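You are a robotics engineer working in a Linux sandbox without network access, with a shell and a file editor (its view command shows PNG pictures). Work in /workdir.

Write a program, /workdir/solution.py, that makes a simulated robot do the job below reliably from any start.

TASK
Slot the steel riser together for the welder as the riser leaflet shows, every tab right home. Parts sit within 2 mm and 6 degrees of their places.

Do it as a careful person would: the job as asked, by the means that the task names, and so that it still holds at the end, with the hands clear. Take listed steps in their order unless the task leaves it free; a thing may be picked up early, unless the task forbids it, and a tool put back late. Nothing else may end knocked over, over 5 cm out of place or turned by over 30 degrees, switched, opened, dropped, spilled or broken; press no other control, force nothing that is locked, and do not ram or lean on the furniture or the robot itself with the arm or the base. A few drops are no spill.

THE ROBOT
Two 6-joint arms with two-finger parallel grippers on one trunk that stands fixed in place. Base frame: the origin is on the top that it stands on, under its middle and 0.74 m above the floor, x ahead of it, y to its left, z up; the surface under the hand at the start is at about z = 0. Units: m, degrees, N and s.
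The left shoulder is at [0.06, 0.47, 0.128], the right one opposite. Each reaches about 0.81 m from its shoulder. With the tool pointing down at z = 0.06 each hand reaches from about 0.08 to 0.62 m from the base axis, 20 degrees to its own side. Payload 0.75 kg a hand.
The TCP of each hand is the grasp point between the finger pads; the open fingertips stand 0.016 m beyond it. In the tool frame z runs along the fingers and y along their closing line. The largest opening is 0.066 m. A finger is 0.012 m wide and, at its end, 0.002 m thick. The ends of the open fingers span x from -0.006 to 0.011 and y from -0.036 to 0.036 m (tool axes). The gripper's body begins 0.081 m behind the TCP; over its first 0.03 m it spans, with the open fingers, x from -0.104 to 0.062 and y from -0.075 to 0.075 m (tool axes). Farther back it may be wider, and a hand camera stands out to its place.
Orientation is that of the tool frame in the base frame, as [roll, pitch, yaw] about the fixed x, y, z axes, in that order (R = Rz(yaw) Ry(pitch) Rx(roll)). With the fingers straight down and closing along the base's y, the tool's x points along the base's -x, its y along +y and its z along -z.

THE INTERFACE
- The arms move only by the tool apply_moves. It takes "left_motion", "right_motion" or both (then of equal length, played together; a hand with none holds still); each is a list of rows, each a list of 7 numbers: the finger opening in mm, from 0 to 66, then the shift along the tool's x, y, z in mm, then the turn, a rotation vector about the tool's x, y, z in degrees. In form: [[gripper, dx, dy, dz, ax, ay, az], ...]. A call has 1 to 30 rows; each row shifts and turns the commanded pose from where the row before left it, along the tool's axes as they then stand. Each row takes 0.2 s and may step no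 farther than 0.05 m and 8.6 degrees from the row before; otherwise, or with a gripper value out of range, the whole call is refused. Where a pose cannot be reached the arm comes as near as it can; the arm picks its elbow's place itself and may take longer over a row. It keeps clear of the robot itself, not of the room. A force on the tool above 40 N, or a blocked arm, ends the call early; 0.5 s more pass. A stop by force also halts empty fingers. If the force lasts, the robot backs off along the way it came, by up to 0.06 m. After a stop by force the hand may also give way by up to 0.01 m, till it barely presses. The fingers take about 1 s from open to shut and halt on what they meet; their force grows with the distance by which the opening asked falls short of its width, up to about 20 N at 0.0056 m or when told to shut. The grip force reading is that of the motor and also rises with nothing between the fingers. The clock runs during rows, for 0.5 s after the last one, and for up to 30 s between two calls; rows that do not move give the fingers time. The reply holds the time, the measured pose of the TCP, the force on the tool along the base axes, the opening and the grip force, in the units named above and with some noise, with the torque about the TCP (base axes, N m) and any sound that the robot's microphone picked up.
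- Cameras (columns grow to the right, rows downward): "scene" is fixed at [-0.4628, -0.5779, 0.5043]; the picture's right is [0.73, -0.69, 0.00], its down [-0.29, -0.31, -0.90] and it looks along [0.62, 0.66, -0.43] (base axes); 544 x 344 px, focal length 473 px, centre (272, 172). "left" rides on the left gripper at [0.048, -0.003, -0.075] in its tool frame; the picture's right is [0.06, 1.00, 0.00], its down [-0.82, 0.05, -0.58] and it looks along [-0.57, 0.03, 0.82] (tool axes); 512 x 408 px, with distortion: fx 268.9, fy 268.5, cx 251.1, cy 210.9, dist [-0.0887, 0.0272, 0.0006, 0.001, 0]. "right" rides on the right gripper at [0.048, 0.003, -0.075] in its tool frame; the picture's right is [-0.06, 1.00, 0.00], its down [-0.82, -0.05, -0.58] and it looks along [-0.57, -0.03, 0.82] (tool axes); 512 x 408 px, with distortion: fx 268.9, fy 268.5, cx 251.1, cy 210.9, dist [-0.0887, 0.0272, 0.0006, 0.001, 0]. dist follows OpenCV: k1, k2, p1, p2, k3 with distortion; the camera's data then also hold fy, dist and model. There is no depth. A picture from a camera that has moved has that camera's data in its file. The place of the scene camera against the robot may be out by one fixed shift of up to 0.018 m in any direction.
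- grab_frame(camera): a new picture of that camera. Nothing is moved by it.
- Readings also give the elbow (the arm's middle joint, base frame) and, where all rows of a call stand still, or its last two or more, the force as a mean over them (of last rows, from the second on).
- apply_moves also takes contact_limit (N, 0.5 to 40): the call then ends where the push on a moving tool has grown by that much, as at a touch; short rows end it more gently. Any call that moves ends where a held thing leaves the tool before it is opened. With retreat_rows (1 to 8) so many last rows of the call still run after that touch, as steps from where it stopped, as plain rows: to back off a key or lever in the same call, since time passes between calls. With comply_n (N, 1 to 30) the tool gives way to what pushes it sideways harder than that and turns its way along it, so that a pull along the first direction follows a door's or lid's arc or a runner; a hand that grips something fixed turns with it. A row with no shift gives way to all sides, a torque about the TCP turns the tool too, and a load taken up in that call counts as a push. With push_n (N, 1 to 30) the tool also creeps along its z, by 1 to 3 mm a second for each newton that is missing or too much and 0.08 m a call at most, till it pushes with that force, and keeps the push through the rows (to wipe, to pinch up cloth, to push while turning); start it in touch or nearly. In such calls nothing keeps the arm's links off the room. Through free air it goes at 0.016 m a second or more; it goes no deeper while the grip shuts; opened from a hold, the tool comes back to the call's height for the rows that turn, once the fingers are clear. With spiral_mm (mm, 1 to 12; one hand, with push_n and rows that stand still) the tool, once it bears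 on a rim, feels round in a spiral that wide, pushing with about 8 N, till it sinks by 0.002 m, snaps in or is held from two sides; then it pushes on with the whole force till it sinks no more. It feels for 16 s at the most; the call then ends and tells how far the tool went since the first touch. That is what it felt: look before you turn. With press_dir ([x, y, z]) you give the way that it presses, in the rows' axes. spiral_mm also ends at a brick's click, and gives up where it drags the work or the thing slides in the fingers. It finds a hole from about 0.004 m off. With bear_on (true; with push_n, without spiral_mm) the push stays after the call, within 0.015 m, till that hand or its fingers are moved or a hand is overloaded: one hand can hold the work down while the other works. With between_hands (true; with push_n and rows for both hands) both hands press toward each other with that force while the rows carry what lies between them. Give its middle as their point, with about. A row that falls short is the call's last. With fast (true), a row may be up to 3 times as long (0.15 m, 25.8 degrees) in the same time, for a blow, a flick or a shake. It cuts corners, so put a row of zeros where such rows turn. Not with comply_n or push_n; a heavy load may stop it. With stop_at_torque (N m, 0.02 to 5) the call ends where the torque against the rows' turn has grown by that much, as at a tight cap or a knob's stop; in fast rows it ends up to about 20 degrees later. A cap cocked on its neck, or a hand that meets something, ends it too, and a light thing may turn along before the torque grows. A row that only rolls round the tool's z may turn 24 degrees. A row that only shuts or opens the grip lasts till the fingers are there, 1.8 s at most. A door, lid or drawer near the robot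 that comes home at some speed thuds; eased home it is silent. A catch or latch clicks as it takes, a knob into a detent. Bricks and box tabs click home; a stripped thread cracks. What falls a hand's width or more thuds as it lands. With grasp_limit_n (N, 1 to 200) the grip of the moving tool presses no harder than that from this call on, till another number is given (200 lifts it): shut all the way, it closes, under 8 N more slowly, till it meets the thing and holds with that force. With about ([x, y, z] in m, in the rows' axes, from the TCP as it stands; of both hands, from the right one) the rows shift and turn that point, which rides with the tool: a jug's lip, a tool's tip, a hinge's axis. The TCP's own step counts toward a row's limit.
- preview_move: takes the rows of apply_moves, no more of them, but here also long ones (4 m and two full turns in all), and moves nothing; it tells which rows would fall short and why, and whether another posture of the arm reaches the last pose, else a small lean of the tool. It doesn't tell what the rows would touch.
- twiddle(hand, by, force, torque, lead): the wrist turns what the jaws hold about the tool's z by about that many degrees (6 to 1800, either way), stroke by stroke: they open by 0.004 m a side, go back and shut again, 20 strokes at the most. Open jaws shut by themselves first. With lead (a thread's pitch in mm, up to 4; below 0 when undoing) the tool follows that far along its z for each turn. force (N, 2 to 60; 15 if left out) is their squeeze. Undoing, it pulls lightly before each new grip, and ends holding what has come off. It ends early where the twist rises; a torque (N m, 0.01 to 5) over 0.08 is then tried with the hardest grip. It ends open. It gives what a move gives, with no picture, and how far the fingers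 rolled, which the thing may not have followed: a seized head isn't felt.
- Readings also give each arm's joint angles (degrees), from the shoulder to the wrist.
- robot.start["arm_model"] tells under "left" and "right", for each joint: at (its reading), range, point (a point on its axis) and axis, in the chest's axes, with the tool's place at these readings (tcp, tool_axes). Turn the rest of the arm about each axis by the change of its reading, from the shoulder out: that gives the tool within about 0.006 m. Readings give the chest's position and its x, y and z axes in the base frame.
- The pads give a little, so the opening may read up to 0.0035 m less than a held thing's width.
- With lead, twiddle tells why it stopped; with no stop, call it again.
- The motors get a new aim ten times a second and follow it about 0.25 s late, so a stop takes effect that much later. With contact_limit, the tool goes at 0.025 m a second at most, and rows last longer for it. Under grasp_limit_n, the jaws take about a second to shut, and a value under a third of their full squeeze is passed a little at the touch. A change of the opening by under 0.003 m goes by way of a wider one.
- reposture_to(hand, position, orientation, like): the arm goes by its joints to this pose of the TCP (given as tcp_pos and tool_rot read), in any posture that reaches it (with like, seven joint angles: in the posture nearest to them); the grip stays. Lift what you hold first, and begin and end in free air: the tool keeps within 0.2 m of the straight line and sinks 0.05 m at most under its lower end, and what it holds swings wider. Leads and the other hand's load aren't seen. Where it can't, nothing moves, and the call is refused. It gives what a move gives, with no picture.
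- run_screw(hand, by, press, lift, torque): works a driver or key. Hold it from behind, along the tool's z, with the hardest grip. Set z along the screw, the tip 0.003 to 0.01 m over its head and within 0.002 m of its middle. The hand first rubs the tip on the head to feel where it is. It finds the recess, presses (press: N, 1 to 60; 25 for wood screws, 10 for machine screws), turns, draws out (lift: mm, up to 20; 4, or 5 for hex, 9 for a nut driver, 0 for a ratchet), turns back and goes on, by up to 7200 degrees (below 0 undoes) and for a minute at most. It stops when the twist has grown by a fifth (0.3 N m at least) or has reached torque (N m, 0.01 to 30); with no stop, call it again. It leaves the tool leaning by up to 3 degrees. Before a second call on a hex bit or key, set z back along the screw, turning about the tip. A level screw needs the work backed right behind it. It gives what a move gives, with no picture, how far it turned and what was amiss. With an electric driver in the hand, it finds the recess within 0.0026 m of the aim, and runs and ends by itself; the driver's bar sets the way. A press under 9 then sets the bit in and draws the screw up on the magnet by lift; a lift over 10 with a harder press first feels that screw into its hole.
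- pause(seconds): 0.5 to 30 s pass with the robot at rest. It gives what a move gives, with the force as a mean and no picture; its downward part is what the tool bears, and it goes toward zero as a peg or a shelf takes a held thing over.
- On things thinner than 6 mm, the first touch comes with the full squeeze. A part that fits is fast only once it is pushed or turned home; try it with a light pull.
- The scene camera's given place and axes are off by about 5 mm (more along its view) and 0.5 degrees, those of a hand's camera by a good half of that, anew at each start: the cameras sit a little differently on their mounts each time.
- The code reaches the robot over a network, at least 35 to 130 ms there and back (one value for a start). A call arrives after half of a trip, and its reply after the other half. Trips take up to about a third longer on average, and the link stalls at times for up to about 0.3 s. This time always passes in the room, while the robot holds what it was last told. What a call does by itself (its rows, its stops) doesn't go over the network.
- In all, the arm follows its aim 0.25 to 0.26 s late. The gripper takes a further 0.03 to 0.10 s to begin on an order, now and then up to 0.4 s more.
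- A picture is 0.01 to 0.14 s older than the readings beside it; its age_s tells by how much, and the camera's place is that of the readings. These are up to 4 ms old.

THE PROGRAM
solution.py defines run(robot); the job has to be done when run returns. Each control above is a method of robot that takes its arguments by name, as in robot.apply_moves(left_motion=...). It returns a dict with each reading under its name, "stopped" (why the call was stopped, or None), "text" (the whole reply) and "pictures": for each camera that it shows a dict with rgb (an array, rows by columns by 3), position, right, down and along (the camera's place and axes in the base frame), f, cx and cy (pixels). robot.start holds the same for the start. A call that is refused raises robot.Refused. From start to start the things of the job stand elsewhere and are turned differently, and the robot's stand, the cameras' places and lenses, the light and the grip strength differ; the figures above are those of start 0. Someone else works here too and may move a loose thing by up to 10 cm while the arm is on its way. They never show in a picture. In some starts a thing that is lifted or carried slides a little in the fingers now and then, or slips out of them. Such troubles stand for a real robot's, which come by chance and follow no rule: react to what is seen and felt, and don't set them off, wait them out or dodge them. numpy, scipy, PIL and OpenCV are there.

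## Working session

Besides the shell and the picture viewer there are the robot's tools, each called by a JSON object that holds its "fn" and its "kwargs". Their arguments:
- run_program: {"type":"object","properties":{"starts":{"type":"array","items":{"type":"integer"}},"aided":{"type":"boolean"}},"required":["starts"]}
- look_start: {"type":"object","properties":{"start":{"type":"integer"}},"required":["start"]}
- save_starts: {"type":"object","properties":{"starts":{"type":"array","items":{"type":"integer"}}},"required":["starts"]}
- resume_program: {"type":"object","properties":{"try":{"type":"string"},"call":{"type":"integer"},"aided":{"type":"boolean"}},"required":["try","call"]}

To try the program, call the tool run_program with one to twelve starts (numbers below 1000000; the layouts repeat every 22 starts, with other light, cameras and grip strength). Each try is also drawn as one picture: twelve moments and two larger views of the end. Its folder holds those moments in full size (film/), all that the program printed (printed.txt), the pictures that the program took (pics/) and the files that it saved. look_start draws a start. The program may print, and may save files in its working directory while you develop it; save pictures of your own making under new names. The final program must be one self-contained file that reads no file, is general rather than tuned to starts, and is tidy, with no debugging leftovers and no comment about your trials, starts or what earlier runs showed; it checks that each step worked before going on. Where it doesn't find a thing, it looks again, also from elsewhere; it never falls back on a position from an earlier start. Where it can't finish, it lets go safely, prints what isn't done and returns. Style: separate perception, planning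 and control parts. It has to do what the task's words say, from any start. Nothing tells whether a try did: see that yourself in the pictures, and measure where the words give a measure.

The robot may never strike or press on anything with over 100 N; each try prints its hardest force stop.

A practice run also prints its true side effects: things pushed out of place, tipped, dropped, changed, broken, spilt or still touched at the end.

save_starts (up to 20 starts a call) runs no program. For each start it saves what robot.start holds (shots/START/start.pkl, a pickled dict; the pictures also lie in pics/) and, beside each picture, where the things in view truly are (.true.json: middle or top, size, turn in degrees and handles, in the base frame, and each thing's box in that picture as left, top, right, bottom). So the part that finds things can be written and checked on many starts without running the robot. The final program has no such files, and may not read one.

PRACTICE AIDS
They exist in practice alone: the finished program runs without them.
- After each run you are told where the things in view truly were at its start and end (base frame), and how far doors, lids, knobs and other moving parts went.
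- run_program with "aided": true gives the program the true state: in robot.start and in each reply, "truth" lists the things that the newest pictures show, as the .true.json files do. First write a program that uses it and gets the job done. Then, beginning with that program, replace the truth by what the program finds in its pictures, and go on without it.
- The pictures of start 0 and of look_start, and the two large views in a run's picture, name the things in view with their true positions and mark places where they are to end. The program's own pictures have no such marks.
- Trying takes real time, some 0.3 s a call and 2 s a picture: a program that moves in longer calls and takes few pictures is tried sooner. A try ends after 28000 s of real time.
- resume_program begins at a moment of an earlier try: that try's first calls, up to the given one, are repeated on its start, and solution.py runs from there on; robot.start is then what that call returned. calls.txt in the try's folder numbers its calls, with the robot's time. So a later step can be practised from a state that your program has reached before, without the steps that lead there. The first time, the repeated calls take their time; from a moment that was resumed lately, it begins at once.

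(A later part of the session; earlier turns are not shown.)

```bash
cd /workdir && cat src/d_fitting.py src/e_kinematics.py
```

```text
# ======================================================================================
# Perception: laying the edges of known shapes on the edges in pictures.
# ======================================================================================


class Body:
    """Something with a pose, and with a shape if it can be seen."""

    def __init__(self, name, shape=None, at=None, halo=0.0):
        self.name, self.shape = name, shape
        self.halo = halo  # how much wider a berth it is given than other things
        self.pose = np.eye(4) if at is None else at

    def blocks(self, points, eye):
        back = inv(self.pose)
        return self.shape.blocks(apply(back, points), apply(back, eye))


class View:
    """A picture with its lens and the best known pose of its camera (x right, y down, z ahead)."""

    def __init__(self, picture):
        self.rgb = np.asarray(picture["rgb"], np.float32)
        self.smooth = cv2.GaussianBlur(self.rgb, (0, 0), 0.6)
        self.focal = np.array([picture["f"], picture.get("fy", picture["f"])], float)
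        self.centre = np.array([picture["cx"], picture["cy"]], float)
        self.dist = np.array(picture.get("dist", np.zeros(5)), float)
        self.size = np.array(self.rgb.shape[1::-1])
        axes = np.stack([picture[name] for name in ("right", "down", "along")], 1)
        self.pose = pose(np.array(picture["position"]) * 1000, Rotation.from_matrix(axes).as_matrix())
        self.clear = np.ones(self.rgb.shape[:2], bool)
        self.screens, self.maps = [], {}

    @property
    def eye(self):
        return self.pose[:3, 3]

    def imagined(self, at):
        """The same camera in another pose, with nothing in front of it."""
        view = copy.copy(self)
        view.pose, view.screens = at, []
        return view

    def lens(self, x, y, z):
        z = np.maximum(z, 1.0)
        x, y = np.clip(x / z, -2, 2), np.clip(y / z, -2, 2)
        (k1, k2, p1, p2, k3), (fx, fy), (cx, cy) = self.dist.tolist(), self.focal.tolist(), self.centre.tolist()
        r2 = x * x + y * y
        gain = 1 + r2 * (k1 + r2 * (k2 + r2 * k3)) + 2 * p1 * y + 2 * p2 * x
        return (x * gain + p2 * r2) * fx + cx, (y * gain + p1 * r2) * fy + cy

    def pixels(self, local):
        return np.stack(self.lens(*np.moveaxis(local, -1, 0)), -1)

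    def project(self, points):
        return self.pixels(apply(inv(self.pose), points))

    def frames(self, points, border=4):
        """Which points lie within the picture's frame?"""
        local = apply(inv(self.pose), points)
        px = self.pixels(local)
        return (local[:, 2] > 20) & np.all((px > border) & (px < self.size - 1 - border), axis=1)

    def shows(self, points, border=4):
        """Which points lie in the picture and not behind a hand?"""
        shown = self.frames(points, border)
        for screen in self.screens:
            shown[shown] = ~screen.blocks(apply(inv(self.pose), points[shown]), np.zeros(3))
        return shown

    def screen_off(self, shape, at):
        """Take note of something in front of the camera, such as fingers."""
        self.screens.append(Body("screen", shape, inv(self.pose) @ at))

    def blank(self, shape, at):
        """Leave a shape's whole area out of searches."""
        clear, shares = self.clear.astype(np.uint8), np.linspace(0, 1, 12)[:, None, None, None]
        for hull in shape.hulls:
            local = apply(inv(self.pose) @ at, (shares * hull.faces + (1 - shares) * np.roll(hull.faces, 1, 1)).reshape(-1, 3))
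            local = local[(local[:, 2] > 5) & (np.abs(local[:, :2]).max(1) < 1.6 * local[:, 2])]
            if len(local) > 2:
                cv2.fillConvexPoly(clear, cv2.convexHull(np.round(self.pixels(local)).astype(np.int32)), 0)
        self.clear, self.maps = clear.astype(bool), {}

    def discount(self, bodies, scenery):
        """Leave the edges of known bodies out of searches."""
        clear = self.clear.astype(np.uint8)
        for body in bodies:
            points, along, _ = world_edges(self, [body], scenery, 5000)
            shown = self.frames(points, -10)
            ends = np.stack([self.project(points[shown] + reach * along[shown]) for reach in (-3, 3)], 1)
            cv2.polylines(clear, np.round(ends).astype(np.int32), False, 0, 4)
        self.clear, self.maps = clear.astype(bool), {}

    def colours(self, pixels):
        flat = np.asarray(pixels, np.float32).reshape(-1, pixels.shape[-2], 2)
        values = cv2.remap(self.smooth, flat, None, cv2.INTER_LINEAR, borderMode=cv2.BORDER_REPLICATE)
        return values.reshape(*pixels.shape[:-1], 3)

    def edge_maps(self, slack):
        """For eight directions, how much each pixel speaks for an edge that runs across that direction."""
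        if slack not in self.maps:
            gx, gy = (cv2.Sobel(self.smooth, -1, i, 1 - i) / 8 for i in (1, 0))
            xx, yy, xy = (gx * gx).mean(2), (gy * gy).mean(2), (gx * gy).mean(2)
            strength = edge_strength(np.sqrt(xx + yy), self.smooth.mean(2)) * self.clear
            bearing = np.arctan2(2 * xy, xx - yy) / 2
            disc = cv2.getStructuringElement(cv2.MORPH_ELLIPSE, (2 * int(slack / 2) + 1,) * 2)
            layers = [(strength * np.maximum(np.cos(2 * (bearing - k * np.pi / 8)), 0) ** 3).astype(np.float32) for k in range(8)]
            layers = np.stack([cv2.GaussianBlur(cv2.dilate(layer, disc), (0, 0), 0.4 * slack) for layer in layers])
            self.maps[slack] = (layers - 0.5 * np.roll(layers, 4, 0) - 0.1) * self.clear
        return self.maps[slack]


def edge_strength(slope, brightness):
    """From 0 for grain to 1 for a plain edge."""
    ratio = (slope / (1.3 + 0.022 * brightness)) ** 2
    return ratio / (1 + ratio)


class Sighting:
    """The edges of one body that one view should show, and the picture edges near them."""

    STEP = 0.5

    def __init__(self, view, body, others):
        self.view, self.body = view, body
        points, along, contour = body.shape.edges(apply(inv(body.pose), view.eye))
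        world = apply(body.pose, points)
        keep = np.flatnonzero(view.shows(world))
        for other in [body] + [other for other in others if other is not body]:
            if len(keep):
                keep = keep[~other.blocks(world[keep], view.eye)]
        self.points, self.contour = points[keep], contour[keep]
        self.px = view.project(world[keep])
        run = view.project(apply(body.pose, self.points + along[keep])) - self.px
        self.run = unit(run)
        self.normal = self.run[:, ::-1] * (1, -1)
        self.weight = np.clip(np.linalg.norm(run, axis=1) / 1.2, 0, 1) * np.where(self.contour, 1.0, 0.7)
        apart = self.px[None] - self.px[:, None]
        across = np.abs(np.einsum("ijk,ik->ij", apart, self.normal))
        beside = (np.abs(np.einsum("ijk,ik->ij", apart, self.run)) < 3.5) & (np.abs(self.run @ self.run.T) > 0.97)
        self.blurred = np.where(beside & (across > 0.6) & (across < 3.5), across, 0).max(1, initial=0)

    def __len__(self):
        return len(self.points)

    def measure(self, reach):
        """Find the strongest picture edges within reach (pixels) across each model edge."""
        offsets = np.arange(-reach - 1.5, reach + 1.6, self.STEP)
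        lines = self.px[:, None, None] + offsets[:, None] * self.normal[:, None, None] + np.array([-1.2, 0, 1.2])[:, None, None] * self.run[:, None, None]
        profile = self.view.colours(lines).mean(1)
        slope = np.sqrt(((profile[:, 2:] - profile[:, :-2]) ** 2).mean(2)) / (2 * self.STEP)
        before, middle, after = slope[:, :-2], slope[:, 1:-1], slope[:, 2:]
        strength = edge_strength(middle, profile[:, 2:-2].mean(2)) * ((middle > before) & (middle >= after))
        place = offsets[2:-2] + self.STEP * np.clip((before - after) / np.minimum(2 * (before - 2 * middle + after), -1e-6), -0.5, 0.5)
        best = np.argsort(-strength, axis=1)[:, :4]
        self.found, self.strength = np.take_along_axis(place, best, 1), np.take_along_axis(strength, best, 1)

    def residuals(self, scale):
        """Distances to the likeliest picture edges, how well each is borne out, and the points in camera axes."""
        local = apply(inv(self.view.pose) @ self.body.pose, self.points)
        errors = ((self.view.pixels(local) - self.px) * self.normal).sum(1)[:, None] - self.found
        likelihood = self.strength * np.exp(-0.5 * errors**2 / (scale**2 + (self.blurred[:, None] / 2) ** 2))
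        support = likelihood.max(1)
        share = likelihood / np.maximum(likelihood.sum(1, keepdims=True), 1e-9)
        return (errors * share).sum(1), support, local

    def slopes(self, local):
        """How the residuals change with a twist of the camera and of the body."""
        scaled = self.normal * self.view.focal / local[:, 2:]
        gradient = np.hstack([scaled, -(scaled * local[:, :2]).sum(1, keepdims=True) / local[:, 2:]])
        turned = gradient @ (inv(self.view.pose) @ self.body.pose)[:3, :3]
        return -np.hstack([gradient, np.cross(local, gradient)]), np.hstack([turned, np.cross(self.points, turned)])

    def foreseen_doubt(self):
        """The covariance of the body's twist if the picture showed all of these edges."""
        slope = self.slopes(apply(inv(self.view.pose) @ self.body.pose, self.points))[1]
        slope *= (np.sqrt(self.weight) / np.hypot(Fit.EDGE_NOISE, self.blurred))[:, None]
        return np.linalg.inv(slope.T @ slope + np.diag(spread(3, 3) ** -2))


class Fit:
    """Least squares over the poses of cameras and bodies, from picture edges and from what was known before."""

    EDGE_NOISE = 0.9

    def __init__(self, free, scenery=()):
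        self.free, self.scenery = list(free), list(scenery)
        self.pairs, self.ties = [], []

    def look(self, view, bodies):
        self.pairs += [(view, body) for body in bodies]
        return self

    def tie(self, body, sigma, expected=None, to=None):
        """Hold a pose near what is expected (its present value by default), in the world or relative to another."""
        if expected is None:
            expected = body.pose.copy() if to is None else inv(to.pose) @ body.pose
        self.ties.append((body, to, expected, np.diag(1 / sigma) if sigma.ndim == 1 else np.linalg.cholesky(np.linalg.inv(sigma)).T))
        return self

    def add(self, residual, *terms):
        J = np.zeros((len(residual), 6 * len(self.free)))
        for owner, slope in terms:
            if owner in self.free:
                J[:, 6 * self.free.index(owner):][:, :6] += slope
        self.information += J.T @ J
        self.gradient += J.T @ residual

    def solve(self, reaches=(5, 3, 2)):
        for reach in reaches:
            self.sightings = [s for s in (Sighting(view, body, self.scenery) for view, body in self.pairs) if len(s)]
            for sighting in self.sightings:
                sighting.measure(reach)
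            for scale in np.geomspace(0.6 * reach, max(0.25 * reach, 0.7), 7):
                self.step(scale)
        self.covariance = np.linalg.inv(self.information)
        return self

    def step(self, scale):
        self.information, self.gradient = np.eye(6 * len(self.free)) * 1e-6, np.zeros(6 * len(self.free))
        for sighting in self.sightings:
            error, support, local = sighting.residuals(scale)
            noise = np.hypot(max(self.EDGE_NOISE, scale), sighting.blurred)
            weight = np.sqrt(support * sighting.weight) / noise
            of_camera, of_body = sighting.slopes(local)
            self.add(error * weight, (sighting.view, of_camera * weight[:, None]), (sighting.body, of_body * weight[:, None]))
        for body, to, expected, root in self.ties:
            relative = body.pose if to is None else inv(to.pose) @ body.pose
            off = inv(expected) @ relative
            slope = root @ np.block([[off[:3, :3], np.zeros((3, 3))], [np.zeros((3, 3)), np.eye(3)]])
            self.add(root @ to_twist(off), (body, slope), (to, -slope @ adjoint(inv(relative))))
        for owner, twist in zip(self.free, -np.linalg.solve(self.information, self.gradient).reshape(-1, 6)):
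            owner.pose = owner.pose @ from_twist(twist)

    def doubt(self, owner):
        k = 6 * self.free.index(owner)
        return self.covariance[k:k + 6, k:k + 6]

    def agreement(self, view=None, body=None):
        """The share of model edges borne out, and how many there are, for one view, one body or all."""
        chosen = [s for s in self.sightings if view in (None, s.view) and body in (None, s.body)]
        count = sum(s.weight.sum() for s in chosen)
        borne_out = sum((s.residuals(0.9)[1] * s.weight).sum() for s in chosen)
        return borne_out / max(count, 1.0), count


def scores(view, edges, poses, slack):
    """How well edges (points, directions, weights), moved by each of many poses, match a view; 0 if out of sight."""
    points, runs, weights = (np.asarray(column, np.float32) for column in edges)
    maps = np.pad(view.edge_maps(slack), ((0, 0), (1, 1), (1, 1)))
    result = []
    for batch in np.array_split((inv(view.pose) @ poses).astype(np.float32), 1 + len(poses) * len(points) // 60000):
        x, y, z = (batch[:, :3, :3] @ points.T + batch[:, :3, 3:]).transpose(1, 0, 2)
        dx, dy, dz = (batch[:, :3, :3] @ runs.T).transpose(1, 0, 2)
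        layer = (np.arctan2(dy * z - y * dz, dx * z - x * dz) * (8 / np.pi) + 12.5).astype(int) % 8
        column, row = (np.clip(values + 1.5, 0, size + 1).astype(int) for values, size in zip(view.lens(x, y, z), view.size))
        result.append(maps[layer, row, column] @ weights)
    return np.concatenate(result) / max(weights.sum(), 1.0)


def grid(*axes):
    """Poses for all combinations of (x, y, z, roll, pitch, yaw); each axis is 0 or (reach, step), in mm or degrees."""
    values = [np.arange(-round(a[0] / a[1]), round(a[0] / a[1]) + 1) * a[1] if a else [0.0] for a in axes]
    twists = np.stack(np.meshgrid(*values, indexing="ij"), -1).reshape(-1, 6)
    poses = np.tile(np.eye(4), (len(twists), 1, 1))
    poses[:, :3, 3] = twists[:, :3]
    poses[:, :3, :3] = Rotation.from_rotvec(twists[:, 3:] * DEG).as_matrix()
    return poses


def world_edges(view, bodies, scenery=(), most=200):
    """An even choice of the edges of some bodies that an eye can see, in the world: points, directions, weights."""
    rows = []
    for body in bodies:
        points, along, contour = body.shape.edges(apply(inv(body.pose), view.eye))
        rows.append((apply(body.pose, points), along @ body.pose[:3, :3].T, np.where(contour, 1.0, 0.7)))
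    points, along, weights = (np.concatenate(column) for column in zip(*rows))
    keep = thinned(np.arange(len(points)), 2 * most)
    for other in dict.fromkeys([*bodies, *scenery]):
        keep = keep[~other.blocks(points[keep], view.eye)]
    keep = thinned(keep, most)
    foreshortening = np.linalg.norm(np.cross(along[keep], unit(points[keep] - view.eye)), axis=1)
    return points[keep], along[keep], weights[keep] * foreshortening


def thinned(indices, most):
    return indices[np.linspace(0, len(indices) - 1, min(most, len(indices))).astype(int)]


def best_apart(poses, values, points, count, apart):
    """The best poses that place some points at least so many mm apart from one another."""
    order = np.argsort(-values)[:3000]
    placed = points @ poses[order, :3, :3].transpose(0, 2, 1) + poses[order, None, :3, 3]
    chosen, free = [], np.ones(len(order), bool)
    while free.any() and len(chosen) < count:
        k = free.argmax()
        chosen.append(poses[order[k]])
        free &= np.linalg.norm(placed - placed[k], axis=2).mean(1) > apart
    return chosen


# ======================================================================================
# Perception of the arms themselves: where a hand truly is when its motors give a reading.
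# ======================================================================================


class Chain:
    """The joints of one arm as its motors see them."""

    def __init__(self, model, chest):
        self.moving = [k for k, (low, high) in enumerate(model["range"]) if high > low]
        self.at = np.array(model["at"])[self.moving] * DEG
        self.limits = np.array(model["range"])[self.moving] * DEG
        self.points = np.array(model["point"])[self.moving] * 1000 + chest
        self.axes = unit(np.array(model["axis"])[self.moving])
        axes = Rotation.from_matrix(np.array(model["tool_axes"]).T).as_matrix()
        self.tool = pose(np.array(model["tcp"]) * 1000 + chest, axes)

    def layout(self, q):
        """The tool's pose, and a point on and the direction of each joint's axis."""
        T, points, axes = np.eye(4), [], []
        for point, axis, angle in zip(self.points, self.axes, q - self.at):
            R = rotation_of(axis * angle)
            T = T @ pose(point - R @ point, R)
            points.append(apply(T, point))
            axes.append(T[:3, :3] @ axis)
        return T @ self.tool, np.array(points), np.array(axes)

    def forward(self, q):
        return self.layout(q)[0]

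    def jacobian(self, q):
        tool, points, axes = self.layout(q)
        return tool, np.vstack([(np.cross(axes, tool[:3, 3] - points) @ tool[:3, :3]).T, (axes @ tool[:3, :3]).T])

    def inverse(self, T, seed):
        """Joint angles near the seed that give a pose, or None."""
        q = np.array(seed, float)
        for _ in range(40):
            tool, J = self.jacobian(q)
            step = np.linalg.lstsq(J, to_twist(inv(tool) @ T), rcond=None)[0]
            if np.abs(step).max() < 1e-5:
                return q + step
            q += step * min(1.0, 0.35 / np.abs(step).max())
        return None

    def posture(self, T):
        """The joint angles for a pose with the elbow up and the wrist unflipped, or None."""
        wrist = (T @ inv(self.tool) @ pose(self.points[4]))[:3, 3] - self.points[1]
        if np.linalg.norm(wrist) > np.linalg.norm(np.diff(self.points[[1, 2, 4]], axis=0), axis=1).sum() - 12:
            return None
        seed = np.array([0, 10, 70, 0, 90, 0]) * DEG
        ahead = self.layout(seed)[1][4] - self.points[1]
        seed[0] = self.axes[0, 2] * wrap((np.arctan2(wrist[1], wrist[0]) - np.arctan2(ahead[1], ahead[0])) / DEG) * DEG
        tool, J = self.jacobian(seed)
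        seed[5] = J[5, 5] * heading(inv(tool) @ T) * DEG
        q = self.inverse(T, seed)
        return None if q is None else wrap(q, 2 * np.pi)

    def allows(self, q, margin=2 * DEG):
        return q is not None and bool(np.all((q > self.limits[:, 0] + margin) & (q < self.limits[:, 1] - margin)))

    def gravity(self, q, load):
        """Rough torques (N m) of the links' weight and a load (kg) about the joints."""
        tool, points, axes = self.layout(q)
        centres = np.array([(points[1] + points[2]) / 2, (points[2] + points[4]) / 2, apply(tool, (5, 0, -110)), tool[:3, 3]])
        masses = np.array([0.8, 0.7, 0.9, load]) * (np.array([1, 2, 5, 5]) >= np.arange(6)[:, None])
        return 9.81e-3 * np.einsum("jm,jmk,jk->j", masses, np.cross(centres - points[:, None], -UP), axes)


class ArmModel:
    """A chain with its errors: joint zeros, sag under weight, the foot's place and the camera's seat."""

    SIGMA = np.concatenate([np.full(6, 3 * DEG), np.array([0.01, 0.1, 0.15, 0.5, 0.3, 0.01]) * DEG, [2.0, 2.0, 1.0], spread((2, 2, 4.5), 0.3)])

    def __init__(self, chain, mount):
        self.chain, self.mount = chain, mount
        self.errors = np.zeros(len(self.SIGMA))

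    @property
    def seat(self):
        """The camera's pose in the tool frame."""
        return self.mount @ from_twist(self.errors[15:])

    def bend(self, q, load):
        return self.errors[:6] + self.errors[6:12] * self.chain.gravity(q, load)

    def tool(self, q, load=0.0):
        return pose(self.errors[12:15]) @ self.chain.forward(q + self.bend(q, load))

    def camera(self, q, load=0.0):
        """The camera's pose and how its twist changes with the errors."""
        tool, J = self.chain.jacobian(q + self.bend(q, load))
        camera = pose(self.errors[12:15]) @ tool @ self.seat
        J = adjoint(inv(self.seat)) @ J
        return camera, np.hstack([J, J * self.chain.gravity(q, load), np.vstack([camera[:3, :3].T, np.zeros((3, 3))]), np.eye(6)])

    def reading_for(self, tool, seed=None, load=0.0):
        """The joint readings at which the tool truly has a pose, or None if it is out of reach."""
        tool = pose(-self.errors[12:15]) @ tool
        q = self.chain.posture(tool) if seed is None else self.chain.inverse(tool, seed)
        if q is not None:
            q = q - self.bend(q - self.errors[:6], load)
        return q if self.chain.allows(q) else None


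class Calibration:
    """Fits both arms' errors and the sole plate's place to camera poses measured against that plate."""

    def __init__(self, models, sole):
        self.models, self.sole = list(models), sole
        self.records = []

    def add(self, model, q, load, camera, doubt):
        root = np.linalg.cholesky(np.linalg.inv(doubt + np.diag(spread(0.25, 0.06) ** 2))).T
        self.records.append((model, q, load, inv(self.sole.pose) @ camera, root))

    def solve(self, move_sole=True):
        size = len(ArmModel.SIGMA)
        for _ in range(6):
            prior = 1 / np.concatenate([ArmModel.SIGMA] * len(self.models) + [[1e3, 1e3, 10] if move_sole else [1e-6] * 3])
            rows, residuals = [np.diag(prior)], [prior * np.concatenate([m.errors for m in self.models] + [np.zeros(3)])]
            for model, q, load, seen, root in self.records:
                camera, slope = model.camera(q, load)
                J = np.zeros((6, len(prior)))
                J[:, size * self.models.index(model):][:, :size] = slope
                J[:, -3:] = -adjoint(inv(seen))[:, [0, 1, 5]]
                residual = root @ to_twist(inv(self.sole.pose @ seen) @ camera)
                trust = (1 + residual @ residual / 40) ** -0.5
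                rows.append(trust * root @ J)
                residuals.append(trust * residual)
            step = -np.linalg.lstsq(np.vstack(rows) / prior, np.concatenate(residuals), rcond=None)[0] / prior
            for k, model in enumerate(self.models):
                model.errors += step[size * k:][:size]
            self.sole.pose = self.sole.pose @ shift(*step[-3:-1]) @ turn("z", step[-1] / DEG)
```

```bash
cd /workdir && cat src/f_bench.py
```

```text
# ======================================================================================
# Perception of the bench: what stands where.
# ======================================================================================

WORK_AREA = np.array([(-90.0, -440.0), (440.0, 440.0)])
ON_LEVEL = spread((8, 8, 1.0), (0.4, 0.4, 5))
STANDING = spread((3, 3, 1.0), (1, 1, 10))
AT_REST = spread((0.5, 0.5, 0.25), (0.7, 0.5, 0.8))
SET_DOWN = spread(2.0, 3.0)
IN_FINGERS = spread((2, 0.3, 2), (0.6, 3, 0.6))
CAMERA_DOUBT = spread(1.5, 0.3)

FIXTURES = Body("robot", Shape(
    rod((0, 0, 0), (0, 0, 38), 49), rod((0, 0, 38), (0, 0, 68), 42), rod((0, 0, 60), (-8, 0, 95), 30), rod((0, 0, 70), (-140, 0, 520), 20),
    *(rod((60, y, 0), (60, y, height), radius) for y in (-470, 470) for height, radius in ((20, 105), (85, 65), (160, 40)))))


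class Part(Body):
    """A part of the kit: loose, in a rack, or on the work."""

    def __init__(self, kind, at, base=None):
        super().__init__(kind.name, kind.shape, at)
        self.kind = kind
        self.base = base  # the rack or sole plate that holds it
        self.seat = None  # the seat in which it was seen to be home

    @property
    def middle(self):
        return apply(self.pose, self.kind.grip)


def set_poses(things, poses):
    for thing, at in zip(things, poses):
        thing.pose = at


def nearest(point, others):
    """Which of some points, seen from above, is so close to this one that both must be the same thing?"""
    distances = [np.linalg.norm((point - other)[:2]) for other in others]
    return int(np.argmin(distances)) if min(distances, default=np.inf) < 18 else None


def spots(step, centre=None, reach=0.0):
    """A grid of places on the bench top: all of the work area, or round a centre."""
    low, high = WORK_AREA if centre is None else (centre[:2] - reach, centre[:2] + reach)
    return np.stack(np.meshgrid(*(np.arange(a, b + step / 2, step) for a, b in zip(low, high)), [0.0]), -1).reshape(-1, 3)


def sweep(views, shape, places, postures, slack, count):
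    """The likeliest poses of a shape that is set down at any of some places in any of some postures."""
    size = np.linalg.norm(np.subtract(*shape.bounds))
    poses = np.tile(np.array(postures)[:, None], (1, len(places), 1, 1))
    poses[..., :3, 3] += places
    values, cover = np.zeros(poses.shape[:2]), np.full(len(places), 0.5)
    for view in views:
        shown = np.flatnonzero(view.shows(places, -size / 4) if size < 100 else view.frames(places, -size / 4))
        cover[shown] += size < 100
        tiles = np.unique(np.floor(places[shown, :2] / max(90, size)), axis=0, return_inverse=True)[1].ravel()
        for members in (shown[tiles == tile] for tile in np.unique(tiles)):
            centre = places[members].mean(0)
            moves = np.tile(np.eye(4), (len(members), 1, 1))
            moves[:, :3, 3] = places[members] - centre
            for k, posture in enumerate(postures):
                edges = world_edges(view, [Body("", shape, pose(centre) @ posture)], most=int(np.clip(size / 2, 40, 110)))
                values[k, members] += scores(view, edges, moves, slack)
    return best_apart(poses.reshape(-1, 4, 4), (values / np.sqrt(cover)).ravel(), box_corners(*np.transpose(shape.bounds)) * (size > 100), count, max(size / 4, 24))


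def level_doubt(body, sigma):
    """The covariance of a body's twist, given standard deviations along the axes of the bench."""
    return about(pose(rotation=body.pose[:3, :3].T), sigma)


def snap(views, bodies, moves, slack, scenery=(), reluctance=0.0):
    """Move some bodies together by whichever of many moves (world poses) matches the views best."""
    corners = apply(bodies[0].pose, box_corners(*np.transpose(bodies[0].shape.bounds)))
    travel = np.linalg.norm(corners @ moves[:, :3, :3].transpose(0, 2, 1) + moves[:, None, :3, 3] - corners, axis=2).mean(1)
    values = sum(scores(view, world_edges(view, bodies, scenery), moves, slack) for view in views) - reluctance * travel
    best = moves[np.argmax(values)]
    for body in bodies:
        body.pose = best @ body.pose


def moves_about(frame, *axes):
    return frame @ grid(*axes) @ inv(frame)


def line_up(view, bodies, scenery, reach):
    """Shift a view by up to some mm so that it roughly matches known bodies."""
    centre = pose(bodies[0].pose[:3, 3], view.pose[:3, :3])
    step = np.clip(np.linalg.norm(centre[:3, 3] - view.eye) / 80, 1.5, 3)
    moves = moves_about(centre, (reach, step), (reach, step), (min(reach, 12), 3 * step), 0, 0, (min(reach / 5, 6), step))
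    view.pose = inv(moves[scores(view, world_edges(view, bodies, scenery), moves, 5).argmax()]) @ view.pose


def register(view, bodies, scenery, reach):
    """Find a view's pose against known bodies, from up to some mm off."""
    expected = view.pose.copy()
    line_up(view, bodies, scenery, reach)
    return Fit([view], scenery).look(view, bodies).tie(view, spread(reach, reach / 4), expected).solve((8, 5, 3, 2, 2))


class Bench:
    """All that is known to be on the bench."""

    def __init__(self):
        self.sole = self.leaflet = None
        self.racks, self.parts = {}, []

    def bodies(self):
        return [body for body in (self.sole, self.leaflet, *self.racks.values(), *self.parts) if body is not None]

    def group(self, base):
        return [base] + [part for part in self.parts if part.base is base]

    def find_sole(self, view):
        """Look for the sole plate in a view whose pose may be some degrees out."""
        best, turns = (0.45, None), [shift(0, 0, SOLE_TOP) @ turn("z", yaw) for yaw in range(0, 180, 7)]
        believed = view.pose.copy()
        for at in sweep([view], SOLE, spots(9), turns, 8, 5):
            sole, view.pose = Body("sole plate", SOLE, at), believed
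            share, count = register(view, [sole], [], 15).agreement()
            if count > 120 and share > best[0]:
                best = share, believed @ inv(view.pose) @ at
        view.pose = believed
        if best[1] is not None:
            self.sole = Body("sole plate", SOLE, shift(*best[1][:2, 3], SOLE_TOP) @ turn("z", heading(best[1])))
        return self.sole is not None

    def settle_on(self, views, body, scenery=None, sigma=ON_LEVEL):
        """Fit a body that rests on a level; how far the views bear it out, and with how many edges."""
        fit = Fit([body], self.bodies() if scenery is None else scenery).tie(body, level_doubt(body, sigma))
        for view in views:
            fit.look(view, [body])
        return fit.solve((5, 3, 2)).agreement()

    def find_leaflet(self, views):
        for at in sweep(views, LEAFLET, spots(12), [turn("z", yaw) for yaw in range(-150, -25, 5)], 7, 2):
            leaflet = Body("leaflet", LEAFLET, at)
            snap(views, [leaflet], moves_about(at, (12, 3), (9, 3), 0, 0, 0, (6, 1.5)), 3, self.bodies())
            share, count = self.settle_on(views, leaflet)
            if share > 0.55 and count > 90:
                self.leaflet = leaflet
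                return

    def locate(self, base, view, views, places, yaws):
        """Look in one view for a rack or the work, with all that it holds, and check it in all views."""
        group, best = self.group(base), (0.56, None)
        loaded = Shape(*(Shape(body.shape, frame=inv(base.pose) @ body.pose) for body in group))
        scenery = [body for body in self.bodies() if body not in group]
        for at in sweep([view], loaded, places, [shift(0, 0, base.pose[2, 3]) @ turn("z", yaw) for yaw in yaws], 7, 3):
            body = Body(base.name, loaded, at)
            snap([view], [body], moves_about(at, (9, 3), (9, 3), 0, 0, 0, (6, 1.5)), 3)
            if self.settle_on([view], body, scenery)[0] > 0.45:
                share, count = self.settle_on(views, body, scenery)
                if share > best[0] and count > 400:
                    best = share, body.pose @ inv(base.pose)
        for body in group if best[1] is not None else ():
            body.pose = best[1] @ body.pose
        return best[1] is not None

    def find_rack(self, name, views):
        shape, contents = RACKS[name]
        rack, known = Body(name, shape), self.parts
        self.parts = known + [Part(kind, place, rack) for kind, place in contents]
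        if any(self.locate(rack, view, views, spots(10), range(0, 360, 8)) for view in views):
            self.racks[name] = rack
        else:
            self.parts = known

    def levels(self, places):
        """The places, each raised to the top of the rack or plate under it."""
        places = places.copy()
        for body in [self.sole, *self.racks.values()]:
            for hull in body.shape.hulls:
                top = hull.corners[:, 2].max()
                local = apply(inv(body.pose), places)
                local[:, 2] = top - 1
                over = hull.distances(local) < 0
                places[over, 2] = np.maximum(places[over, 2], top + body.pose[2, 3])
        return places

    def guess(self, kind, postures, views, spot):
        """The best fit of a round part near a spot, and how far the views bear it out."""
        views = [view for view in views if view.shows(spot[None], -10)[0]]
        at = sweep(views, kind.shape, self.levels(spots(3, spot, 15)), postures, 3, 1)[0]
        part = Part(kind, at)
        snap(views, [part], moves_about(pose(at[:3, 3]), (3, 1), (3, 1), 0, 0, 0, (10, 10) if len(postures) > 1 else 0), 2)
        share, count = self.settle_on(views, part, sigma=STANDING)
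        return share * min(count / 80, 1) - 0.01 * abs(part.pose[2, 3] - at[2, 3]), part

    def find_round_parts(self, views, wanted, places):
        """Look for some loose round parts, standing or lying, among the edges that nothing known explains."""
        for view in views:
            view.discount(self.bodies(), self.bodies())
            for body in filter(None, (FIXTURES, self.leaflet)):
                view.blank(body.shape, body.pose)
        known, sites, guesses, things = [part.middle for part in self.parts], [], [], []
        for kind in dict.fromkeys(wanted):
            for at in sweep(views, kind.shape, self.levels(places), kind.postures()["standing"], 3, 7):
                if nearest(at[:3, 3], known + sites) is None:
                    sites.append(at[:3, 3])
        for site in sites:
            here = [self.guess(kind, kind.postures()["standing"], views, site) for kind in ROUND_KINDS]
            if 0.3 < max(share for share, _ in here) < 0.6:
                here += [self.guess(kind, kind.postures()["lying"], views, site) for kind in ROUND_KINDS]
            guesses += [(share, part) for share, part in here if share > 0.53 and nearest(part.middle, known) is None]
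        for share, part in sorted(guesses, key=lambda guess: -guess[0]):
            k = nearest(part.middle, [middle for middle, _, _ in things])
            if k is None:
                things.append((part.middle, share, {part.kind: (share, part)}))
            elif share > things[k][1] - 0.06:
                things[k][2].setdefault(part.kind, (share, part))
        table = np.array([[fits.get(kind, (0,))[0] for kind in wanted] for _, _, fits in things]).reshape(len(things), len(wanted))
        self.parts += [things[i][2][wanted[j]][1] for i, j in zip(*linear_sum_assignment(table, maximize=True)) if table[i, j]]

    def missing(self):
        """The kinds of the round parts that have not been found."""
        return [kind for kind in ROUND_KINDS for _ in kind.seats[sum(part.kind is kind for part in self.parts):]]

    def examine(self, views, base, loose=None, pads=None, hints=(), reach=6):
        """Refit a rack, the work or a lone part with all that it holds, and the views of it.

        A loose part may be farther from where it was thought to be, or near one of the hinted poses. If pads is given
        (their frame, in the part's), it is in the fingers of the hand that took the first view.
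        Gives how far the views bear out the base and the loose part.
        """
        group, scenery = [body for body in self.group(base) if body is not loose], [FIXTURES, *self.bodies()]
        believed = [view.pose for view in views]
        for view in views:
            line_up(view, group, scenery, reach)
        if loose is None:
            share = self.refit(views, believed, group).agreement()[0]
            return share, share
        if pads is not None:
            loose.pose = views[0].pose @ inv(believed[0]) @ loose.pose
        guesses, corners = [loose.pose], box_corners(*np.transpose(loose.shape.bounds))
        moves = ((3, 1), (3, 1), (9, 1), 0, (9, 3), 0) if pads is None else ((8, 1), 0, (12, 1), 0, (18, 2), 0)
        snap(views[-1:], [loose], moves_about(loose.pose @ (np.eye(4) if pads is None else pads), *moves), 2, scenery, 0.002)
        for guess in [*hints, loose.pose]:
            if all(np.linalg.norm(apply(guess, corners) - apply(other, corners), axis=1).max() > 1.5 for other in guesses):
                guesses.append(guess)
        things, outcomes = [*views, *group, loose], []
        start = [thing.pose for thing in things[:-1]]
        for guess in guesses:
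            set_poses(things, [*start, guess])
            fit = self.refit(views, believed, group, loose, pads)
            share, count = fit.agreement(body=loose)
            shares = max(fit.agreement(view, base)[0] for view in views), share * min(count / 25, 1)
            outcomes.append((shares[1] - 0.015 * len(outcomes), shares, [thing.pose for thing in things]))
        _, shares, poses = max(outcomes, key=lambda outcome: outcome[0])
        set_poses(things, poses)
        return shares

    def refit(self, views, believed, group, loose=None, pads=None):
        base, shown = group[0], group + [loose] * (loose is not None)
        fit = Fit([*views, *shown], [FIXTURES, *self.bodies()])
        fit.tie(base, level_doubt(base, STANDING if isinstance(base, Part) else spread((2, 2, 0.5), (0.15, 0.15, 1))))
        for part in group[1:]:
            fit.tie(part, AT_REST, to=base)
        for view, at in zip(views, believed):
            fit.look(view, shown).tie(view, CAMERA_DOUBT, at)
        if pads is not None:
            fit.tie(loose, about(pads, IN_FINGERS), to=views[0])
        elif loose is not None:
            fit.tie(loose, SET_DOWN, to=base)
        return fit.solve()

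    def place_of(self, kind, seat):
        """Where a seat is, leaning toward the parts that locate it as they truly sit."""
        below = [part for part in self.parts if part.kind is kind.rests_on and part.seat is not None]
        if not below:
            return self.sole.pose @ seat
        poses = [inv(self.sole.pose) @ part.pose for part in below]
        x, y = np.mean([at[:2, 3] - part.seat[:2, 3] for at, part in zip(poses, below)], axis=0)
        yaw = 0 if kind.round else np.mean([wrap(heading(at) - heading(part.seat), 180) for at, part in zip(poses, below)])
        return self.sole.pose @ shift(0.75 * x, 0.75 * y) @ turn("z", 0.75 * yaw) @ seat

    def off_seat(self, part, seat):
        """How far a part is from a seat: sideways and upward (mm), and in angle (degrees)."""
        off = inv(self.sole.pose @ seat) @ part.pose
        angle = lean(off) if part.kind.round else min(gap(off, turn("z", yaw))[1] for yaw in part.kind.turns)
        return np.hypot(off[0, 3], off[1, 3]), off[2, 3], angle
```

```bash
cd /workdir && cat src/g_planning.py
```

```text
# ======================================================================================
# Planning: hand poses and ways between them that keep clear of everything.
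# ======================================================================================

DOWN = turn("y", 180)


def hand_pose(position, yaw=0.0, pitch=0.0):
    """A tool pose with the fingers down. At yaw 0 its camera looks ahead; negative pitch lifts its gaze."""
    return pose(position) @ turn("z", yaw) @ turn("y", pitch) @ DOWN


def aimed(arm, target, yaw, pitch, distance, below=12.0):
    """A tool pose whose camera has a target at a distance, so many degrees to the clear side of its axis."""
    tool, seat = hand_pose((0, 0, 0), yaw, pitch), arm.model.seat
    spot = seat[:3, 3] + distance * (turn("y", below) @ seat)[:3, 2]
    return pose(target - apply(tool, spot)) @ tool


def grasps(kind):
    """Tool poses in a part's frame with the hand's tilt, least tilted first. The fingers end equally low in all."""
    spins = (0,) if len(kind.turns) > 1 else (0, 180)
    for tilt, spin in itertools.product((0, -20, 20) + (-48, 48, -60, 60) * kind.round, spins):
        depth = (kind.depth - PAD_HALF_WIDTH * np.sin(abs(tilt) * DEG)) / np.cos(tilt * DEG)
        yield pose(kind.grip) @ turn("z", spin) @ turn("y", tilt) @ DOWN @ shift(-PAD_MIDDLE, 0, depth - FINGERTIP), tilt


def openings(kind):
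    """How wide the fingers open to take a part, and to let go of it."""
    return min(kind.width + 18, OPEN), min(kind.width + (12 if kind.width > 10 else 8), OPEN)


@dataclasses.dataclass
class Transfer:
    """How one part gets to one seat."""

    price: float
    arm: object
    part: Part
    seat: np.ndarray
    grasp: np.ndarray  # the tool in the part's frame
    spin: float  # the turn about its axis with which the part is reckoned to lie
    turn: float  # the turn about its axis with which it goes into the seat


class Planner:
    """Judges poses and routes by their clearance from what is on the bench and from the other arm."""

    CRUISE = 150.0
    LOOK_BACK = 65.0
    MARGINS = (26.0, 12.0)

    def __init__(self, bench, arms):
        self.bench, self.arms = bench, arms

    def other(self, arm):
        return next(one for one in self.arms if one is not arm)

    @staticmethod
    def arm_body(arm, q, opening):
        tool, points, _ = arm.layout(q)
        return Body(arm.side, Shape(*whole_hand(round(opening)).hulls, rod(*apply(inv(tool), points[[2, 4]]), 40)), tool, halo=10.0)

    def obstacles(self, arm, but=(), other_at=None):
        other = self.other(arm)
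        arm_poses = [other.q] if other_at is None else other_at
        bodies = [FIXTURES, *self.bench.bodies(), *(self.arm_body(other, q, other.gape) for q in arm_poses)]
        return [body for body in bodies if body not in but and body is not arm.held]

    @staticmethod
    def clearance(arm, q, obstacles, opening=None, enough=15.0):
        """The least distance, up to what is enough, from the hand, its forearm and its load to obstacles and table."""
        tool, joints, _ = arm.layout(q)
        points = hand_skin(round(arm.gape if opening is None else opening))
        if arm.held is not None:
            points = np.concatenate([points, apply(arm.grip, arm.held.kind.skin)])
        points = np.concatenate([apply(tool, points), np.linspace(joints[2], joints[4], 8)])
        radii = np.append(np.zeros(len(points) - 8), np.full(8, 40.0))
        least = min(enough, 3 * points[:, 2].min())
        for body in obstacles:
            local = apply(inv(body.pose), points)
            low, high = body.shape.bounds
            reach = radii[:, None] + body.halo + least
            near = np.all((local > low - reach) & (local < high + reach), axis=1)
            for hull in body.shape.hulls if near.any() else ():
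                least = min(least, (hull.distances(local[near]) - radii[near]).min() - body.halo)
        return least

    @staticmethod
    def line(arm, q, end):
        """Joint readings along the straight line from where q puts the tool to another pose."""
        start, joints = arm.layout(q)[0], []
        distance, angle = gap(start, end)
        count = int(max(distance / 28, angle / 7)) + 1
        for share in np.arange(1, count + 1) / count:
            q = arm.joints_for(blend(start, end, share), q)
            if q is None:
                return None
            joints.append(q)
        return joints

    @staticmethod
    def swing(arm, q, end, pace):
        """Joint readings evenly between two postures."""
        ways = [arm.layout(q + share * (end - q))[0] for share in np.linspace(0, 1, 7)]
        distance, angle = np.sum([gap(a, b) for a, b in zip(ways, ways[1:])], axis=0)
        count = int(max(distance / pace, angle / 7.6)) + 1
        return [q + (end - q) * (k + 1) / count for k in range(count)]

    def route(self, arm, goal, other_at=None):
        """Joint readings from the arm's place to a goal: direct, or up, across and down; None if there is no way."""
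        end, start = arm.joints_for(goal), arm.tool
        if end is None:
            return None
        obstacles = self.obstacles(arm, other_at=other_at)
        ends = [(at, self.clearance(arm, q, obstacles, enough=self.MARGINS[0])) for at, q in ((start, arm.q), (goal, end))]
        if ends[1][1] < 0:
            return None
        hang = 0 if arm.held is None else arm.held.kind.height
        hub = hand_pose((190, arm.sign * 230, 220), -90 * arm.sign)
        ways = [([], None, [])]
        for height, middle in itertools.product(self.CRUISE + hang + np.array([-40, 0, 60]), (None, hub)):
            ways.append(([shift(0, 0, max(height - start[2, 3], 0)) @ start], middle, [shift(0, 0, max(height - goal[2, 3], 0)) @ goal]))

        @functools.cache
        def joints_of(k):
            return self.way(arm, *ways[k], end, goal)

        def roomy(q, margin):
            """Only near its ends may a route keep less than the margin."""
            tool = arm.layout(q)[0]
            needed = min(margin, *(room + margin / 120 * max(gap(tool, at)[0] - 25, 0) for at, room in ends))
            return self.clearance(arm, q, obstacles, enough=margin) >= needed - 2

        for margin, k in itertools.product(self.MARGINS, range(len(ways))):
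            if joints_of(k) and all(roomy(q, margin) for q in joints_of(k)[:-1]):
                return joints_of(k)
        return None

    def way(self, arm, up, middle, down, end, goal):
        """Joint readings straight up, across and straight down, with a short rest at the corners."""
        pace = 45.0 if arm.held is None else 32.0
        joints = self.line(arm, arm.q, up[0]) if up else []
        over = arm.joints_for(down[0]) if down else end
        if joints is None or over is None:
            return None
        stops, joints = [over], joints + joints[-1:]
        if middle is not None:
            at_hub = arm.joints_for(middle)
            stops = [np.append(at_hub[:5], q[5]) for q in (arm.q, over)] + stops
        for stop in stops:
            joints += self.swing(arm, joints[-1] if joints else arm.q, stop, pace)
        descent = self.line(arm, over, goal) if down else []
        return None if descent is None else joints + [over] * len(down) + descent

    def hands(self, arm, tools, opening):
        """The room that an arm takes in some poses."""
        return [self.arm_body(arm, q, opening) for q in map(arm.joints_for, tools) if q is not None]

    def keeps_off(self, arm, q, bodies, margin):
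        return q is not None and self.clearance(arm, q, bodies, enough=margin) >= margin

    def stances(self, arm, kind, at, grasp, opening, obstacles):
        """The turns with which the hand can be on a part in some pose: price, turn and joint readings of each."""
        found = []
        for yaw in kind.turns:
            tool = at @ turn("z", yaw) @ grasp
            q = arm.joints_for(tool) if tool[2, 2] < -0.45 and abs(tool[2, 1]) < 0.13 else None
            away = [] if q is None else [arm.joints_for(far, q) for far in (tool @ shift(0, 0, -self.LOOK_BACK), shift(0, 0, 45) @ tool)]
            if q is None or any(one is None for one in away):
                continue
            room = [self.clearance(arm, one, obstacles, opening, 10) for one in (q, *away)]
            if room[0] > 0.5 and min(room[1:]) > 4:
                stretch = np.linalg.norm(np.subtract(*arm.layout(q)[1][[1, 4]]))
                near_limit = np.maximum(12 - np.minimum(q - arm.chain.limits[:, 0], arm.chain.limits[:, 1] - q) / DEG, 0).sum()
                found.append((30 - sum(room) + max(stretch - 480, 0) / 25 + near_limit / 3 + abs(q[5]) / DEG / 60, yaw, q))
        return found

    def transfer(self, part, seat):
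        """The easiest way to bring a part to a seat with one grasp, or None."""
        kind, best = part.kind, None
        for (grasp, tilt), arm in itertools.product(grasps(kind), self.arms):
            if best is not None and best.price < abs(tilt) / 2:
                break
            obstacles = self.obstacles(arm, [part], [])
            picks = self.stances(arm, kind, part.pose, grasp, openings(kind)[0], obstacles)
            places = self.stances(arm, kind, self.bench.place_of(kind, seat), grasp, openings(kind)[1], obstacles) if picks else []
            for (first, spin, start), (second, yaw, end) in itertools.product(picks, places):
                price = first + second + abs(tilt) / 4 + abs(end[5] - start[5]) / DEG / 90
                if best is None or price < best.price:
                    best = Transfer(price, arm, part, seat, grasp, spin, yaw)
        return best

    def next_transfer(self, kind):
        """The first transfer of the best pairing of a kind's spare parts with its empty seats, or None."""
        parts = [part for part in self.bench.parts if part.kind is kind and part.seat is None]
        seats = [seat for seat in kind.seats if not any(part.seat is seat for part in self.bench.parts)]
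        table = [[self.transfer(part, seat) for seat in seats] for part in parts]
        prices = np.array([[1e3 if plan is None else plan.price for plan in row] for row in table]).reshape(len(parts), len(seats))
        plans = [table[i][j] for i, j in zip(*linear_sum_assignment(prices))]
        return min(filter(None, plans), key=lambda plan: plan.price, default=None)

    def hover_height(self, arm, tool):
        """How far above a pose the hand with its load is clear of everything."""
        obstacles, reached = self.obstacles(arm, other_at=[]), 0
        for height in range(20, 120, 5):
            q = arm.joints_for(shift(0, 0, height) @ tool)
            reached = reached if q is None else height
            if q is not None and self.clearance(arm, q, obstacles) > 11:
                break
        return reached

    def posts(self, plan, margin):
        """Poses from which the other hand can watch a part go in, keeping a margin from the first; best first."""
        arm, watcher, kind = plan.arm, self.other(plan.arm), plan.part.kind
        seated = self.bench.place_of(kind, plan.seat) @ turn("z", plan.turn)
        part = Part(kind, shift(0, 0, kind.gates[-1] + 3) @ seated)
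        tool = part.pose @ plan.grasp
        stations = [shift(0, 0, height) @ seated @ plan.grasp for height in (0, 45, 90)] + [seated @ plan.grasp @ shift(0, 0, -self.LOOK_BACK)]
        hands = self.hands(arm, stations, openings(kind)[0])
        things = self.obstacles(watcher, [plan.part], [])
        feet = adjoint_points(box_corners(*np.transpose(kind.shape.bounds))[::2])

        def knowledge(eye, at, screens):
            view = eye.lens.imagined(at @ eye.model.seat)
            for screen in screens:
                view.screen_off(*screen)
            sole = adjoint(inv(part.pose) @ self.bench.sole.pose)
            of_part, of_sole = (Sighting(view, body, [*things, part]).foreseen_doubt() for body in (part, self.bench.sole))
            return np.linalg.inv(of_part + sole @ of_sole @ sole.T)

        own, found = knowledge(arm, tool, [(fingers(kind.width), tool)]), []
        for yaw, pitch, distance in itertools.product(range(0, 360, 15), (-12, -28, -44), (185, 210, 240, 275, 315)):
            post = aimed(watcher, apply(part.pose, (0, 0, kind.height / 4)), yaw, pitch, distance, 9)
            q = watcher.joints_for(post)
            if self.keeps_off(watcher, q, hands, margin) and self.keeps_off(watcher, q, things, 20):
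                doubt = np.linalg.inv(own + knowledge(watcher, post, [(fingers(OPEN), post), (whole_hand(kind.width), tool)]))
                found.append((np.einsum("nij,jk,nik", feet, doubt, feet), post))
        return [post for _, post in sorted(found, key=lambda pair: pair[0])]
```

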